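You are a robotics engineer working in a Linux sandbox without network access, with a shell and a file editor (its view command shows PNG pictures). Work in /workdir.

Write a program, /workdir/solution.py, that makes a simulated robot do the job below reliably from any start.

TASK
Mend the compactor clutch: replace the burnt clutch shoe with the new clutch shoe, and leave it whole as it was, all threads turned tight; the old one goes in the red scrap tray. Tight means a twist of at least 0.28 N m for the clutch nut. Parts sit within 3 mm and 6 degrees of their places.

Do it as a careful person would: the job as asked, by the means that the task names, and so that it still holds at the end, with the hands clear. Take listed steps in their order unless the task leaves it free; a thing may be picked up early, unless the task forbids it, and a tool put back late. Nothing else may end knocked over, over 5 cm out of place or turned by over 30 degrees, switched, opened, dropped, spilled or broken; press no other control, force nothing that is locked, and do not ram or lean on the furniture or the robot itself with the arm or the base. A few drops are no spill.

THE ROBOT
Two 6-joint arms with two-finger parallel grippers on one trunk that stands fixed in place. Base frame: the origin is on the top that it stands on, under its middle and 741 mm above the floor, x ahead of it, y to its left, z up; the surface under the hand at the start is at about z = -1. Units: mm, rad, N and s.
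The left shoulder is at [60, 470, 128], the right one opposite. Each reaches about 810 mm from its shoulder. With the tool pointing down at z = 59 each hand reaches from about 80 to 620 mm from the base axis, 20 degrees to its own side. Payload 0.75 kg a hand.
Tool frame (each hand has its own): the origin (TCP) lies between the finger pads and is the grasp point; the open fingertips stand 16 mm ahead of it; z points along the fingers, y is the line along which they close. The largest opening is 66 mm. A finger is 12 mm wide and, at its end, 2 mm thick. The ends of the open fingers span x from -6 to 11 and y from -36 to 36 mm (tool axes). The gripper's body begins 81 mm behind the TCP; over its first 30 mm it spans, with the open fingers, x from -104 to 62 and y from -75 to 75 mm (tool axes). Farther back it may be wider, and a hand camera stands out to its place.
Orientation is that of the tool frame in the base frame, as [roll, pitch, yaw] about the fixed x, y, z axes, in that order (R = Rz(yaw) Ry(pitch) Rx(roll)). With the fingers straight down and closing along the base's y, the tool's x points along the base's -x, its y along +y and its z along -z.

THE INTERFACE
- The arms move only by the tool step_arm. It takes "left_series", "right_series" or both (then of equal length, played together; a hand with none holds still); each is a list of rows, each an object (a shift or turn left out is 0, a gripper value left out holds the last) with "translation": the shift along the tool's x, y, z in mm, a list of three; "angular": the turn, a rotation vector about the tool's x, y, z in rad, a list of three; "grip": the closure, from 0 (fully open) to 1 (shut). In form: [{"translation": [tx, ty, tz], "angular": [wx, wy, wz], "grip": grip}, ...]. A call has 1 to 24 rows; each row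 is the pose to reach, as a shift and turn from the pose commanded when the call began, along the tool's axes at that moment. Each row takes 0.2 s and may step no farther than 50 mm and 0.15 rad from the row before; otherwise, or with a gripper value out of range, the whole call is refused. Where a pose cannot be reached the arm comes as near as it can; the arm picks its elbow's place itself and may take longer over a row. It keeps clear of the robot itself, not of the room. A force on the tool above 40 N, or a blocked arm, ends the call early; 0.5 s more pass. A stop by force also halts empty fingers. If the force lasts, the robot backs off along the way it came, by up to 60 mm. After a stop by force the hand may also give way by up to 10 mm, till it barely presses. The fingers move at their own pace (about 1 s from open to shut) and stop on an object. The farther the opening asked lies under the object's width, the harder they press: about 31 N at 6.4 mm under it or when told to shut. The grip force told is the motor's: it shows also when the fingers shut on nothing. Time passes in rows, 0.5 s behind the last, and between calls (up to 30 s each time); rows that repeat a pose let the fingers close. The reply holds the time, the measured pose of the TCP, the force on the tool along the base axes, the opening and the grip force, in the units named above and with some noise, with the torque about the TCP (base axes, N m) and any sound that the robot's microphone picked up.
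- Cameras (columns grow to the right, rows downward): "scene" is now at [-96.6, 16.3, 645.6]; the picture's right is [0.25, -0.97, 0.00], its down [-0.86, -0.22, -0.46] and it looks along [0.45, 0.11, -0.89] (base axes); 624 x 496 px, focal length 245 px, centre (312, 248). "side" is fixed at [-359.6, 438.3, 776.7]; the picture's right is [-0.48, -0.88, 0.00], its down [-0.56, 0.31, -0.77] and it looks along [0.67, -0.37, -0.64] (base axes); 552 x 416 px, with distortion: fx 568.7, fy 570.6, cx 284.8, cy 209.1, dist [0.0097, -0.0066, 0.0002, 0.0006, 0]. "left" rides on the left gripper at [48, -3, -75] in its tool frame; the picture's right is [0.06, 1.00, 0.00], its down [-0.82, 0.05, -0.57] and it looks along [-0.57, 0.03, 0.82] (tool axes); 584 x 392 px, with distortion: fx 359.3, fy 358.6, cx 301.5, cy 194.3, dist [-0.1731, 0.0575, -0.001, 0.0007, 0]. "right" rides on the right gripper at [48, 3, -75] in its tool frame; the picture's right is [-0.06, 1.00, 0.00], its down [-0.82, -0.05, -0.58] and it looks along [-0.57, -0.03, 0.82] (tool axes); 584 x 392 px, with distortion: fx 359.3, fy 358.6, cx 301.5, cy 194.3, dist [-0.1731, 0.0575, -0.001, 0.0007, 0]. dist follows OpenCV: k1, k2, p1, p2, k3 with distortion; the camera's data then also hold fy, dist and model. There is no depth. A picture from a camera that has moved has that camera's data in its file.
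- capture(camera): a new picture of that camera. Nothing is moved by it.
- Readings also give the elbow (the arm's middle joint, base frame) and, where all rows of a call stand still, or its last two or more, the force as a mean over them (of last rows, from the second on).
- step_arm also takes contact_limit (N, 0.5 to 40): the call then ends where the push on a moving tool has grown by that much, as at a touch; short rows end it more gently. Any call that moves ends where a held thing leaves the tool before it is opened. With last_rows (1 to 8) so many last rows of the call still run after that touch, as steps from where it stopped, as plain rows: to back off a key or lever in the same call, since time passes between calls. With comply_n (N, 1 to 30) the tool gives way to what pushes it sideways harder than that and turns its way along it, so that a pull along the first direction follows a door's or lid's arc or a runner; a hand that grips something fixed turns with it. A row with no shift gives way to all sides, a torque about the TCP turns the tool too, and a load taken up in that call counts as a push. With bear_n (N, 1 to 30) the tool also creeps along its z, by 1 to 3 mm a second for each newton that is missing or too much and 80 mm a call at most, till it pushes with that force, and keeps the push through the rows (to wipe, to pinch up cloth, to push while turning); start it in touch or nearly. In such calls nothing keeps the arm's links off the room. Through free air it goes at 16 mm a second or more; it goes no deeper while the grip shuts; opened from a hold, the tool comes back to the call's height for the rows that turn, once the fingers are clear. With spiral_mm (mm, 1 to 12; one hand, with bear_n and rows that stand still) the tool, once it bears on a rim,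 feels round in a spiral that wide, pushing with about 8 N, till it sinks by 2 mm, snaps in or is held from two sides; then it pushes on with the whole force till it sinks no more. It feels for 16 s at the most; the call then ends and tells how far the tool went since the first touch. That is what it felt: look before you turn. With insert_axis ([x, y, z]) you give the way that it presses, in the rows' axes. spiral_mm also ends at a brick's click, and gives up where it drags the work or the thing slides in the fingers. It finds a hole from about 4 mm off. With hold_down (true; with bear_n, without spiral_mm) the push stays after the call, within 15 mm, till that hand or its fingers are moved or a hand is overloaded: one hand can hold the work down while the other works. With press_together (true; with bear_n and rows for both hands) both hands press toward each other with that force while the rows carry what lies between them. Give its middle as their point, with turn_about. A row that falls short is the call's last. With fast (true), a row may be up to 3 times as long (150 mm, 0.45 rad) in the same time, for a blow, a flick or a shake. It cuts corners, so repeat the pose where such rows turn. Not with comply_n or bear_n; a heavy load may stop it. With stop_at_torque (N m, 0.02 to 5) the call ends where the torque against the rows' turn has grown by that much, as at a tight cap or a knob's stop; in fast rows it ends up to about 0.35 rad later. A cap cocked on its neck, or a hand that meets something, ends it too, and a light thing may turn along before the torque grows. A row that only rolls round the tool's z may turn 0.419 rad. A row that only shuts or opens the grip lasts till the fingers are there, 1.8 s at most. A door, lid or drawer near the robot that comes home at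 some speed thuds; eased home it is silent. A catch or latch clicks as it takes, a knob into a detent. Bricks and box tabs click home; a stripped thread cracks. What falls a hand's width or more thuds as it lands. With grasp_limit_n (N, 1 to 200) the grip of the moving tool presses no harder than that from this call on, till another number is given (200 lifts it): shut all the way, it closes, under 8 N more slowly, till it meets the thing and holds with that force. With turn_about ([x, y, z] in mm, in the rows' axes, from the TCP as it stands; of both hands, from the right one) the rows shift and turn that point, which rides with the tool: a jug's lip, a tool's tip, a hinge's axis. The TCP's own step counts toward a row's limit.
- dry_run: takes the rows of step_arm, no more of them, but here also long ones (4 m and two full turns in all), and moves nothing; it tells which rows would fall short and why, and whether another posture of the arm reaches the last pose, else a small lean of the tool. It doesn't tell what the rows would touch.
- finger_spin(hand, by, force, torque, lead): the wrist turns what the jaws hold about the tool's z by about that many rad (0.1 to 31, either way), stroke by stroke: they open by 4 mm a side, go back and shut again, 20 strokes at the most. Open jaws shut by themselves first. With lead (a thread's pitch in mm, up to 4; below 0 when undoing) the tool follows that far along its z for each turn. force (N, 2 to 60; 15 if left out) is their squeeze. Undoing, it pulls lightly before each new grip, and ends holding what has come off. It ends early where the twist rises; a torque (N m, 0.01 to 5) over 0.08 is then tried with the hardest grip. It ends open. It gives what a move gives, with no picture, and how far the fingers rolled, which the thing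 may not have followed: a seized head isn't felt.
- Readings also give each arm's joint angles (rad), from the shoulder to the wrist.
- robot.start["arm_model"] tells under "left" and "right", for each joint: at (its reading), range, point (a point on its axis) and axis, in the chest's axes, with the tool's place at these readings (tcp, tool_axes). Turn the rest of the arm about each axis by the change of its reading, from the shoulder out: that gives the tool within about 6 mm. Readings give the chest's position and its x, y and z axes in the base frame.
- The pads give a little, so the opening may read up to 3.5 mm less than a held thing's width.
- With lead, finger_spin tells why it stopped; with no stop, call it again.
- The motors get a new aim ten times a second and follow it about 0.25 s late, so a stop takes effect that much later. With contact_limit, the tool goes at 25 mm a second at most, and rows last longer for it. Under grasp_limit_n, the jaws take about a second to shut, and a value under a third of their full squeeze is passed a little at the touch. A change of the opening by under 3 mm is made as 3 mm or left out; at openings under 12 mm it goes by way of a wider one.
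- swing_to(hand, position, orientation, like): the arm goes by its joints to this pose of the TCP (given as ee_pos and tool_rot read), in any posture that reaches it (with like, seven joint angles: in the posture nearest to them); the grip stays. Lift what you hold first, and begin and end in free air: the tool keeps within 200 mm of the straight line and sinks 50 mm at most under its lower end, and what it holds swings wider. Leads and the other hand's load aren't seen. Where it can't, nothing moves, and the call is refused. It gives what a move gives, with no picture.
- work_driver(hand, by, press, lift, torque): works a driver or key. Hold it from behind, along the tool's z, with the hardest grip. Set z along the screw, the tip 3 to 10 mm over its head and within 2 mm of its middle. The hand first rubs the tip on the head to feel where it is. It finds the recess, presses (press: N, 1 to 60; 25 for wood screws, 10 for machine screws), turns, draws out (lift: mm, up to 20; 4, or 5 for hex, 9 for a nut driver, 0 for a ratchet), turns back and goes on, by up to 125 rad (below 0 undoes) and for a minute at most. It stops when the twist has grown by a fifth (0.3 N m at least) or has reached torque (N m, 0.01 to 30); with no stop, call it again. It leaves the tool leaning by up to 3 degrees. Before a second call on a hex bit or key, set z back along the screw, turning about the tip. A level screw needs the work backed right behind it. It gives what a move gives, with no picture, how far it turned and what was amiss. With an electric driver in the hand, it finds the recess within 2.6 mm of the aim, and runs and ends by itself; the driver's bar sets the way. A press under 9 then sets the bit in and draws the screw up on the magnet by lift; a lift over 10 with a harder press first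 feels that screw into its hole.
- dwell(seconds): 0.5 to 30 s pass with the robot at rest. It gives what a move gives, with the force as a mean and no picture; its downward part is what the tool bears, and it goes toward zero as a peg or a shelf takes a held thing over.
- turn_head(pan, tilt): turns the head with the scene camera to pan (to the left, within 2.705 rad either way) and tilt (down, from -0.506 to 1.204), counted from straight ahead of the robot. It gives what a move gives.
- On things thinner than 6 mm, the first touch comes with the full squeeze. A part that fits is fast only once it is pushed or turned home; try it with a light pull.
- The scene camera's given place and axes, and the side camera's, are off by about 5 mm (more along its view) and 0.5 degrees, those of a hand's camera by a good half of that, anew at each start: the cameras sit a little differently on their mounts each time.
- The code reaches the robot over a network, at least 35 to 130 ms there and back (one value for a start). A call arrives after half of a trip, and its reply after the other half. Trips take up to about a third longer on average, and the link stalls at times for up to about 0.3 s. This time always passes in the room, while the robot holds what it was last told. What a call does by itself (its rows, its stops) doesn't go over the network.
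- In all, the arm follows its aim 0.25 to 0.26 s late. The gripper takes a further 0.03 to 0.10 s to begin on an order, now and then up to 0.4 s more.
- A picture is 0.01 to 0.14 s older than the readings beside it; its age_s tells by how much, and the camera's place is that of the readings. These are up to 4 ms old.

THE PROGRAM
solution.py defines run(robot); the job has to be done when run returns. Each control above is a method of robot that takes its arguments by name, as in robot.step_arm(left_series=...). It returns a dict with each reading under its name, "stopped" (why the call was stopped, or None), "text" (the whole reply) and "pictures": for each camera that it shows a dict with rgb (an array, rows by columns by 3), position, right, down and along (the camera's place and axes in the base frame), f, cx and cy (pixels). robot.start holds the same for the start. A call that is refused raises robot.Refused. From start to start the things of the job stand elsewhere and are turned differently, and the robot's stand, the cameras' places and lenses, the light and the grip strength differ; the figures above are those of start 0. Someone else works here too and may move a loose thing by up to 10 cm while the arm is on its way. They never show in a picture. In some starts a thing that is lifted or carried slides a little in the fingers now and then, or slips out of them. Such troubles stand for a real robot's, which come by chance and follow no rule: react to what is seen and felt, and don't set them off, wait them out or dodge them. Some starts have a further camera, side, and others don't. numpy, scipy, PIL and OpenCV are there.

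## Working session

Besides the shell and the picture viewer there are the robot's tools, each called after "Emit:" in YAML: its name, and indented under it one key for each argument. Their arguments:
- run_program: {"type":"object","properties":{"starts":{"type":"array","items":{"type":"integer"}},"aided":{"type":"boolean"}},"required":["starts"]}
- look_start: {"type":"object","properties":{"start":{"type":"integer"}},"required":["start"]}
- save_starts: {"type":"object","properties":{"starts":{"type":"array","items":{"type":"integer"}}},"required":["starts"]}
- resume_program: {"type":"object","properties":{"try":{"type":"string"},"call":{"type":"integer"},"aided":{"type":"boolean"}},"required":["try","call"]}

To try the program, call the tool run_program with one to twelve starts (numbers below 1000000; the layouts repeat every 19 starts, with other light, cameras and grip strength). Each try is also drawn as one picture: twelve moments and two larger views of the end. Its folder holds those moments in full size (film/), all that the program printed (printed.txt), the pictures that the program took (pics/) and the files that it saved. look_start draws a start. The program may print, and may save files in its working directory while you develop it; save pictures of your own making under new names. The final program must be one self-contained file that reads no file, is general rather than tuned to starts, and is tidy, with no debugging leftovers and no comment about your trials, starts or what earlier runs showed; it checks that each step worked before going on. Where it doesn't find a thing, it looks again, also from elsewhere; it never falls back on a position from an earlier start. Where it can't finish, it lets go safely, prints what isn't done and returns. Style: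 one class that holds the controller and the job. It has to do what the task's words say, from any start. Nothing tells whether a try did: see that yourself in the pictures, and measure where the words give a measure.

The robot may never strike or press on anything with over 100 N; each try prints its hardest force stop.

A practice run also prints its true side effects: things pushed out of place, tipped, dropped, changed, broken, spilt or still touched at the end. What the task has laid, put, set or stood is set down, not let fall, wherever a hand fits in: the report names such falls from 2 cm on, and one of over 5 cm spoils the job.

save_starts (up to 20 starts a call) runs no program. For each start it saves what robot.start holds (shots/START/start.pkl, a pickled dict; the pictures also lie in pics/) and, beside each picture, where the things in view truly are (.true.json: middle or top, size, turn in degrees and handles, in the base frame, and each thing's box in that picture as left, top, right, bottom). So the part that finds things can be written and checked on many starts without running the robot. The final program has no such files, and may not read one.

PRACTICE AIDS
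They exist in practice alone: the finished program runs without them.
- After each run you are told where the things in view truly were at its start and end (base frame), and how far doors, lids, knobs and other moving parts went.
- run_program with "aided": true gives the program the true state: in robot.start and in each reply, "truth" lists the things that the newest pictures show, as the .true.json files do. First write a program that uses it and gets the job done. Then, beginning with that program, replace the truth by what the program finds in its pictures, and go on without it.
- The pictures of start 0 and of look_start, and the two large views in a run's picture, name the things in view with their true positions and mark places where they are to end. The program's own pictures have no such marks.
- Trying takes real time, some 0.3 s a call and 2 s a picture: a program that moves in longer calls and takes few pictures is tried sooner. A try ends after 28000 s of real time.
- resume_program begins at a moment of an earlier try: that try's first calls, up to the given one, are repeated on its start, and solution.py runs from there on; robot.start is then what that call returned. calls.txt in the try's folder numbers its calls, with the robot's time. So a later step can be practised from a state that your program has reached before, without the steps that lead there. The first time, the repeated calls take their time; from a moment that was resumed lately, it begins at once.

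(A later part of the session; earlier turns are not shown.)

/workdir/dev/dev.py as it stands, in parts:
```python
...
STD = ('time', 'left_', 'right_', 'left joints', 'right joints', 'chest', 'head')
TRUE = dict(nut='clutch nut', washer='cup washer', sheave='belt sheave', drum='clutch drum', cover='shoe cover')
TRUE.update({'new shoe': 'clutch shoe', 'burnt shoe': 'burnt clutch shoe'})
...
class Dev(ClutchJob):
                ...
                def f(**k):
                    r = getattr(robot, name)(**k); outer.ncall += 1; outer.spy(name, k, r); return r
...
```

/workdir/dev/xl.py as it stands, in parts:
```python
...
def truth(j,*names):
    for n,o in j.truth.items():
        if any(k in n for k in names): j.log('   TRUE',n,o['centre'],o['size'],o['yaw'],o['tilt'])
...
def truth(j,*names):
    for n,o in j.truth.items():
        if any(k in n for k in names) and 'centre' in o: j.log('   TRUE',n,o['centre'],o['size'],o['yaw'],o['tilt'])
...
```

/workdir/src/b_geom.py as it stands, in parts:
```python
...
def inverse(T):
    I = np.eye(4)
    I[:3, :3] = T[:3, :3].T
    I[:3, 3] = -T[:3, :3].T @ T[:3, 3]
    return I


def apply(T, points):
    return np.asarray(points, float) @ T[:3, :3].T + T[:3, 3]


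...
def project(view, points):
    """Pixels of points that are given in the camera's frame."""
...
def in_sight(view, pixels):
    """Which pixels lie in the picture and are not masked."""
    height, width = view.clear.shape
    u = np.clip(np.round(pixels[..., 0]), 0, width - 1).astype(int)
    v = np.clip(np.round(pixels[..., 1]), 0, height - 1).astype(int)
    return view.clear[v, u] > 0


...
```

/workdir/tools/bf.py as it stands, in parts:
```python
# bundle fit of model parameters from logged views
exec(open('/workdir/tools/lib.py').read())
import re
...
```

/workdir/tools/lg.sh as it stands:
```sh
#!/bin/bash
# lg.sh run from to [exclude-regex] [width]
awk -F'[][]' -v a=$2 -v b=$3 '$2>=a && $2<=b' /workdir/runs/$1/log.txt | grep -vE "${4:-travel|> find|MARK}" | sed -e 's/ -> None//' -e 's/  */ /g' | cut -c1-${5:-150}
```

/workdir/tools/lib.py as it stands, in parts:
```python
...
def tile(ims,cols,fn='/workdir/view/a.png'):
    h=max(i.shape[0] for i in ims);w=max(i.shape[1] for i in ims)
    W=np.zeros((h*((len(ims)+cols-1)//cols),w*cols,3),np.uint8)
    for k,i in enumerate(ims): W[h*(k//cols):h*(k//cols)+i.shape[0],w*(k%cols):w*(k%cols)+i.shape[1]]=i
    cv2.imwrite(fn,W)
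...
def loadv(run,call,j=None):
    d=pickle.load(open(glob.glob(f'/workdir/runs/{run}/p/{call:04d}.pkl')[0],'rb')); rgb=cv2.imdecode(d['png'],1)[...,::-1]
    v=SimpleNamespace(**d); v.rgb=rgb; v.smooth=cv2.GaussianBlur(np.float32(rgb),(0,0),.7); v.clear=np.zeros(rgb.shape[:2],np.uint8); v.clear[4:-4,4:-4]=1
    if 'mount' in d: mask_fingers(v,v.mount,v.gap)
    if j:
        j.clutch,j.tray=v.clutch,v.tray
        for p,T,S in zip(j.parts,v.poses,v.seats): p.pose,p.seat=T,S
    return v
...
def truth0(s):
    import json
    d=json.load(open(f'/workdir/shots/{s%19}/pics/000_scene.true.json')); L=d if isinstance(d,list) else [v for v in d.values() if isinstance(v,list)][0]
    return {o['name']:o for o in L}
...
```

View /workdir/view/a.png

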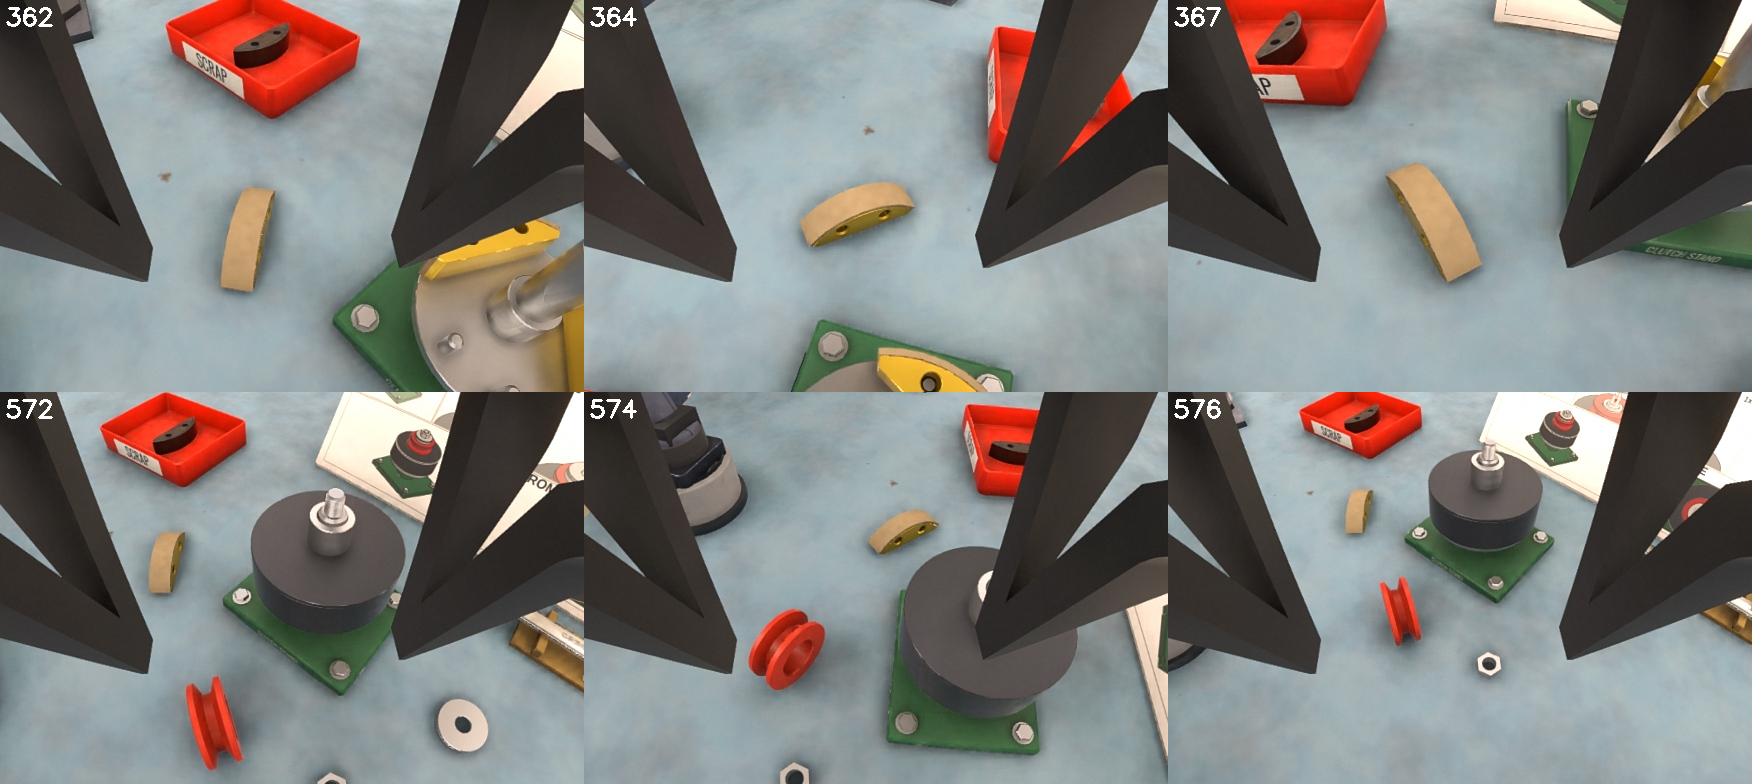

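```bash
cd /workdir && grep -l "left the tool" runs/*/log.txt runs/*/printed.txt runs/*/calls.txt 2>/dev/null; grep -A1 -H "left the tool" runs/*/log.txt | grep -v "^--" | cut -c1-190; ls runs | tr '\n' ' '
```

```text
runs/012_start1/log.txt
runs/013_start1/log.txt
runs/015_start1/log.txt
runs/019_start14/log.txt
runs/026_start0/log.txt
runs/028_start1/log.txt
runs/028_start9/log.txt
runs/012_start1/printed.txt
runs/012_start1/log.txt:[101]   !! step_arm stopped in row 13 (right hand): the held thing left the tool; the commanded pose is now the measured one stopped in row 13 (right hand): the held 
runs/013_start1/log.txt:[104]   !! step_arm stopped in row 5 (right hand): the held thing left the tool; the commanded pose is now the measured one heard: thud stopped in row 5 (right hand):
runs/013_start1/log.txt:[104] the right arm stopped: stopped in row 5 (right hand): the held thing left the tool; the commanded pose is now the measured one
runs/013_start1/log.txt-[104]  t=167 rel [-162.04  -26.6   136.4 ] tilt 0.19 F [0.5, 0.0, 1.2] T [0.0, -0.02, 0.04] gap 0.0 18.7
runs/015_start1/log.txt:[228]   !! step_arm stopped in row 2 (right hand): the held thing left the tool; the commanded pose is now the measured one stopped in row 2 (right hand): the held th
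runs/015_start1/log.txt-[228] shut t=374 rel [ 13.99  17.01 125.18] tilt 6.45 F [-0.1, 2.1, 2.3] T [0.01, 0.02, 0.02] gap 0.0 17.5
runs/019_start14/log.txt:[57]   !! step_arm stopped in row 4 (left hand): the held thing left the tool; the commanded pose is now the measured one stopped in row 4 (left hand): the held thin
runs/019_start14/log.txt-[57] roll t=102 rel [  3.09  13.66 136.8 ] tilt 2.26 F [0.3, 0.8, 4.4] T [0.01, -0.02, 0.01] gap 0.0 21.8
runs/026_start0/log.txt:[335]   !! step_arm stopped in row 7 (right hand): the held thing left the tool; the commanded pose is now the measured one
runs/026_start0/log.txt-[335]  TROUBLE in travel the new shoe slipped from the fingers | r [ -53.  -280.7   60.8] t7.4 F[ 0.3  0.3 -1.7] Tz0.02 gap0.0/24.0
runs/028_start1/log.txt:[356]   !! step_arm stopped in row 7 (right hand): the held thing left the tool; the commanded pose is now the measured one
runs/028_start1/log.txt-[356]  TROUBLE in travel the new shoe slipped from the fingers | r [-70.1 106.   68.3] t0.9 F[ 0.5  1.3 -1.1] Tz0.0 gap0.0/19.2
runs/028_start1/log.txt:[568]   !! step_arm stopped in row 7 (right hand): the held thing left the tool; the commanded pose is now the measured one
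runs/028_start1/log.txt-[568]  TROUBLE in travel the sheave slipped from the fingers | r [-64.6 -36.4 135.3] t0.5 F[-1.4 -1.9 -0.3] Tz-0.02 gap9.2/0.0
runs/028_start9/log.txt:[94]   !! step_arm stopped in row 17 (right hand): the held thing left the tool; the commanded pose is now the measured one
runs/028_start9/log.txt-[94]  TROUBLE in travel the nut slipped from the fingers | r [-95.7 -80.5  58.2] t0.1 F[ 0.2  2.1 -0.6] Tz0.05 gap0.0/25.5
runs/028_start9/log.txt:[374]   !! step_arm stopped in row 7 (right hand): the held thing left the tool; the commanded pose is now the measured one
runs/028_start9/log.txt-[374]  TROUBLE in travel the drum slipped from the fingers | r [-99.  -74.6 141.5] t0.2 F[-0.5 -1.3  0.3] Tz0.05 gap0.0/17.2
003_start0 004_start1 005_start1 005_start13 005_start18 006_start1 007_start1 008_start1 009_start1 010_start1 011_start1 012_start1 013_start1 014_start1 015_start1 016_start1 017_start1 018_start19 018_start20 018_start21 018_start22 018_start23 018_start24 018_start25 018_start26 018_start27 018_start28 019_start14 020_start0 021_start0 021_start6 022_start6 023_start0 023_start2 023_start3 023_start4 023_start5 023_start6 023_start7 023_start8 024_start6 025_start0 026_start0 026_start6 026_start9 027_start6 028_start1 028_start14 028_start2 028_start3 028_start4 028_start5 028_start7 028_start9 # NOTES (own working notes)
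```

```bash
cd /workdir && cat > /tmp/a.py <<'E'
exec(open('/workdir/tools/lib.py').read())
import glob
fs=sorted(glob.glob('/workdir/runs/028_start1/p/0*.pkl')); cs=[int(f[-8:-4]) for f in fs]
ims=[]
v=loadv('028_start1',574); print(v.truth['belt sheave'])
for nm,P,lo in (('sh',[-125,-47,29],570),('shoe',[-97,122,12],360)):
  k=0
  for c in cs:
    if c<lo: continue
    v=loadv('028_start1',c)
    if not hasattr(v,'mount'): continue
    p=apply(inverse(v.camera),v.clutch[:3,3]+P)
    if p[2]<50 or p[2]>330: continue
    uv=project(v,p)
    if not in_sight(v,uv): continue
    r=int(50*360/p[2]); im=cv2.getRectSubPix(np.ascontiguousarray(v.rgb[...,::-1]),(2*r,2*r),tuple(uv)); im=np.ascontiguousarray(cv2.resize(im,(220,220),interpolation=cv2.INTER_CUBIC)[::-1,::-1])
    d=v.camera[:3,3]-v.clutch[:3,3]-P
    cv2.putText(im,'%d az%.0f'%(c,np.degrees(np.arctan2(d[1],d[0]))),(5,18),0,.5,(255,255,255),1); ims.append(im); k+=1
    if k>=8: break
tile(ims,8)
for s in range(19):
    t=truth0(s); print(s,[(n,o['tilt']) for n,o in t.items() if o.get('tilt',0)>3],end=' ')
E
python3 /tmp/a.py
```

```text
{'name': 'belt sheave', 'centre': [200.0, -134.0, 19.0], 'size': [58.0, 58.0, 22.0], 'yaw': -105.0, 'tilt': 90, 'foot_top_z': [-20.0, 58.0]}
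0 [] 1 [] 2 [] 3 [] 4 [] 5 [] 6 [] 7 [] 8 [] 9 [] 10 [] 11 [] 12 [] 13 [] 14 [] 15 [] 16 [] 17 [] 18 [] 
```

View /workdir/view/a.png

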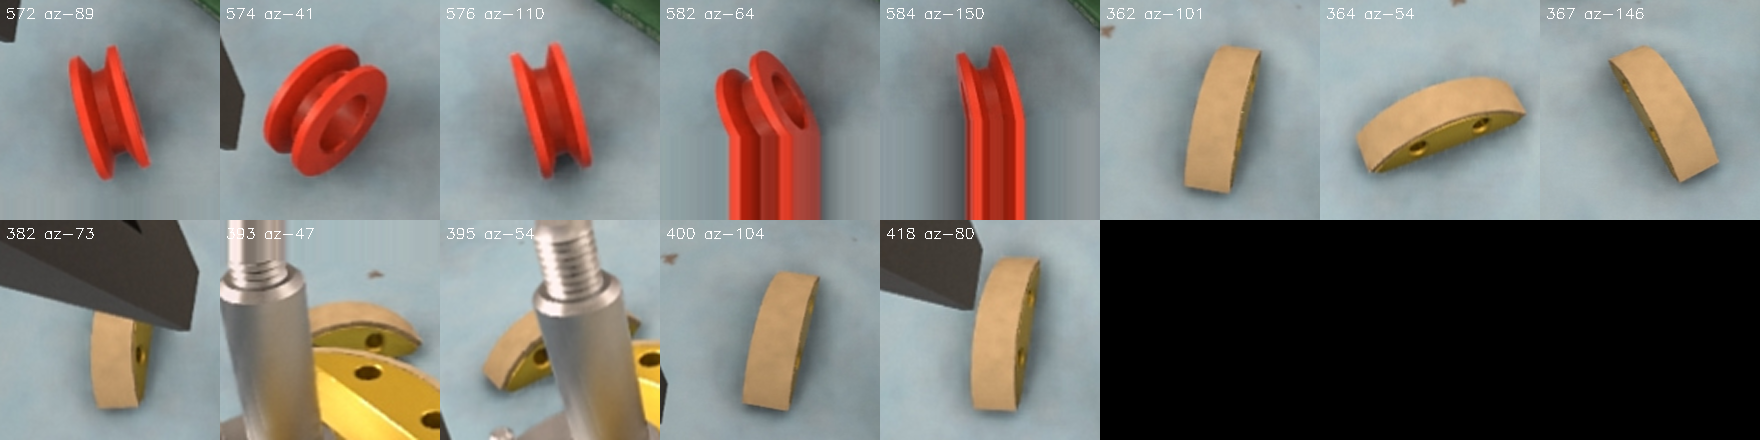

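```bash
cd /workdir && tools/lg.sh 028_start2 560 680 "MARK|travel|settle|let_go|turn_nut 0.03" 150 | tail -42; for s in 2 3 4 5 7 9 14; do echo "-- $s"; grep "turn_nut 0.03" runs/028_start$s/log.txt | tail -14 | sed -e 's/.*Tz//' -e 's/ gap/:/' -e 's/\/.*//' | tr '\n' ' '; echo; done
```

```text
[560] see washer sup 0.92 n 99 [ 0. 0.5 109.1] y97.6 t0.1 TRUE [ 0. 1. 109.] y-80.0 t0
[560] where washer -> on the clutch | r [-32. -31.7 172.7] t0.2 F[1.4 2.5 0.5] Tz-0.02 gap66.0/0.1
[560] > find nut
[562] see nut sup 0.96 n 113 [-133.6 -67.9 1.5] y0.1 t0.0 TRUE [-133. -67. 0.] y-1.0 t0
[562] where nut -> on the table | r [-153. -97.8 58.5] t1.0 F[ 1.3 1.3 -0.3] Tz0.02 gap66.0/0.1
[562] plan nut on the clutch -> (right <[ 0. 0. 17.3] y-150 t0.0> on the clutch None) | r [-153. -97.8 58.5] t1.0 F[ 1.3 1.3 -0.3] Tz0.02 gap66.0/0.1
[562] > take nut <[ 0. 0. 17.3] y-150 t0.0>
[566] see nut sup 0.85 n 92 [-133.6 -67.8 1.1] y-1.0 t0.3 TRUE [-133. -67. 0.] y-1.0 t0
[569] grasp nut | r [-134.3 -67.8 17.7] t0.3 F[-0.6 0.2 2. ] Tz0.0 gap18.0/33.0
[570] slide to (8.00) -> 7.42 | r [-133.7 -67.7 25.1] t0.2 F[ 0.6 -0.9 -0.8] Tz0.02 gap18.0/33.4 part[-132.9 -67.5 8.5]
[570] > put on the clutch None
[574] see nut sup 0.98 n 83 [ 0.3 -0.4 144.3] y40.5 t0.7 TRUE [ 0. 0. 144.] y40.0 t0
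[574] held [-0.92 0.04 17.06] t0.7 change [-0.17 0.36 0.43] [ 0.3 -0.59 0.4 ] True
[574] > start_thread <[ 373.7 -115.9 113.7] y41 t0.0>
[582] turn_nut 5.59 -> -0.21 | r [ 0.2 0.8 143. ] t0.4 F[0.8 0.5 2.5] Tz0.03 gap18.0/33.8 part[ -0. -0.1 126. ]
[586] > find nut
[591] see nut sup 0.52 n 57 [ 0.2 -0.1 116.6] y107.6 t0.4 TRUE [ 0. 0. 126.] y-146.0 t0
[591] where nut -> on the clutch | r [-25.3 -27.8 180. ] t0.4 F[1.5 2.3 0. ] Tz-0.03 gap66.0/0.0
[591] plan nut on the clutch -> (right <[ 0. 0. 17.3] y150 t0.0> on the clutch None) | r [-25.3 -27.8 180. ] t0.4 F[1.5 2.3 0. ] Tz-0.03 gap66.0/0.0
[594] > run_down 
[596] see nut sup 0.54 n 42 [ -0.3 0.1 116.4] y91.4 t0.5 TRUE [ 0. 0. 126.] y-146.0 t0
[600] grasp nut | r [ -0.3 0.2 134.6] t0.1 F[-2.5 -0.8 0. ] Tz0.03 gap18.0/32.9
[602] !! step_arm stopped in row 21 (right hand): the torque grew by the amount asked; the commanded pose is now the measured one
[602] turn_nut 5.21 -> 0.03 | r [ -0.1 -0.2 133.3] t0.2 F[-1.3 0.5 -1.1] Tz-0.07 gap18.0/32.8
[604] > pull_tight 
[616] see nut sup 0.65 n 50 [ -0.4 -1.7 119.4] y179.0 t0.5 TRUE [ 0. 0. 125.] y-62.0 t0
[619] grasp nut | r [ -0.2 3.5 137.6] t0.1 F[-1. -1.2 0.5] Tz0.0 gap18.0/33.1
[664] see nut sup 0.52 n 56 [ -0.9 -2.8 122.5] y105.9 t0.5 TRUE [ 0. 0. 124.] y-130.0 t0
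[666] grasp nut | r [ 0.7 3.3 140.4] t0.2 F[-2.3 -2.7 -0.3] Tz0.03 gap18.3/33.0
-- 2
0.05:18.0 0.04:18.0 0.03:18.0 0.03:18.0 0.05:18.0 0.05:18.0 0.06:18.0 0.07:18.0 0.04:18.0 0.04:18.0 0.25:18.0 0.35:18.3 0.4:18.3 0.44:18.3 
-- 3
0.06:18.2 0.09:18.2 0.08:18.2 0.11:18.2 0.07:18.2 0.06:18.2 0.06:18.2 0.06:18.2 0.05:18.2 0.08:18.2 0.25:18.2 0.36:18.2 0.38:18.2 0.43:18.2 
-- 4
0.03:17.9 0.05:17.9 0.06:17.9 0.07:17.9 0.05:17.9 0.08:17.9 0.04:17.9 0.04:17.9 0.04:17.9 0.03:17.9 0.08:17.9 0.32:17.9 0.35:18.2 0.4:18.2 
-- 5
0.27:18.0 0.39:18.2 0.41:18.2 0.49:18.2 
-- 7
0.32:19.1 0.31:19.6 0.22:18.3 0.34:18.5 0.36:18.7 0.37:18.7 0.35:19.1 0.28:19.4 0.33:18.3 0.39:18.5 0.35:18.7 0.27:18.9 0.32:19.1 0.34:19.4 
-- 9
0.11:18.2 0.29:18.2 0.4:18.3 0.42:18.3 
-- 14
-0.02:18.6 -0.05:18.6 -0.04:18.3 0.12:18.3 0.25:18.3 0.39:18.3 0.44:18.3 0.49:18.6 
```

```bash
cd /workdir && tools/lg.sh 028_start5 575 604 "MARK|settle" 150; tools/lg.sh 028_start14 310 324 "MARK" 150
```

```text
[580] turn_nut 5.60 -> 0.25 | r [ 0.3 0.9 144.1] t0.8 F[ 2.2 2.1 -0.4] Tz0.06 gap18.0/29.9 part[ 0.3 0.4 126.5]
[583] let_go 33 | r [ -0. 0.5 144.5] t0.6 F[ 0.2 0.2 -0.2] Tz-0.03 gap33.0/0.1
[584] > find nut
[587] travel <[339.3 -87.8 181.1] y-127 t0.0> | r [-26.4 -28.5 183.6] t0.1 F[3. 2.5 0.5] Tz-0.04 gap33.0/0.1
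[589] see nut sup 0.57 n 62 [ 1. -0.4 117.7] y99.4 t0.8 TRUE [ 0. 0. 126.] y161.0 t0
[589] where nut -> on the clutch | r [-27. -28.9 183.7] t0.3 F[ 0.3 1.8 -0.7] Tz-0.03 gap66.0/0.1
[589] plan nut on the clutch -> (right <[ 0. 0. 17.3] y150 t0.0> on the clutch None) | r [-27. -28.9 183.7] t0.3 F[ 0.3 1.8 -0.7] Tz-0.03 gap66.0/0.1
[592] travel <[365.5 -61. 150.8] y-111 t0.8> | r [ 0.6 1.2 152.4] t0.7 F[1.7 3.5 0.7] Tz0.06 gap33.0/0.0
[592] > run_down 
[594] see nut sup 0.36 n 35 [ 0.7 -0.5 118.5] y102.4 t0.8 TRUE [ 0. 0. 126.] y161.0 t0
[594] TROUBLE in run_down the nut is not seen on its thread | r [ -0.3 1.9 151.4] t0.5 F[ 1.8 2.7 -0.4] Tz-0.07 gap33.0/0.1
[594] > find nut
[597] travel <[340.1 -88.6 172.4] y-127 t0.0> | r [-24.8 -27.4 172.9] t0.1 F[1. 1.8 0.4] Tz0.03 gap33.0/0.0
[599] see nut sup 0.56 n 61 [ 0.8 -0.4 118.2] y96.4 t1.0 TRUE [ 0. 0. 126.] y161.0 t0
[599] where nut -> on the clutch | r [-24.8 -27.5 173. ] t0.4 F[2.9 2.9 0.5] Tz0.05 gap66.0/0.0
[599] plan nut on the clutch -> (right <[ 0. 0. 17.3] y150 t0.0> on the clutch None) | r [-24.8 -27.5 173. ] t0.4 F[2.9 2.9 0.5] Tz0.05 gap66.0/0.0
[602] travel <[365.4 -60.9 151.4] y-114 t1.0> | r [ 1.1 -0.3 150.3] t1.1 F[ 0.4 -0.3 1. ] Tz-0.02 gap33.0/0.1
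[602] > run_down 
[604] see nut sup 0.44 n 44 [ 2.4 -0.3 122.2] y100.8 t0.9 TRUE [ 0. 0. 126.] y161.0 t0
[320] !! force [-5.9 1.5 20.6]
[320] slide to (-20) -> -1.46 | l [ 3.7 304.6 32.6] t1.2 F[-5.9 1.5 20.6] Tz-0.05 gap22.5/27.8 part[ 0.8 303.8 2.5]
[322] let_go 31 | l [ 3.7 304.2 32.7] t1.1 F[ 0. 0. -0.3] Tz-0.01 gap31.5/0.0
[323] > find burnt shoe
```

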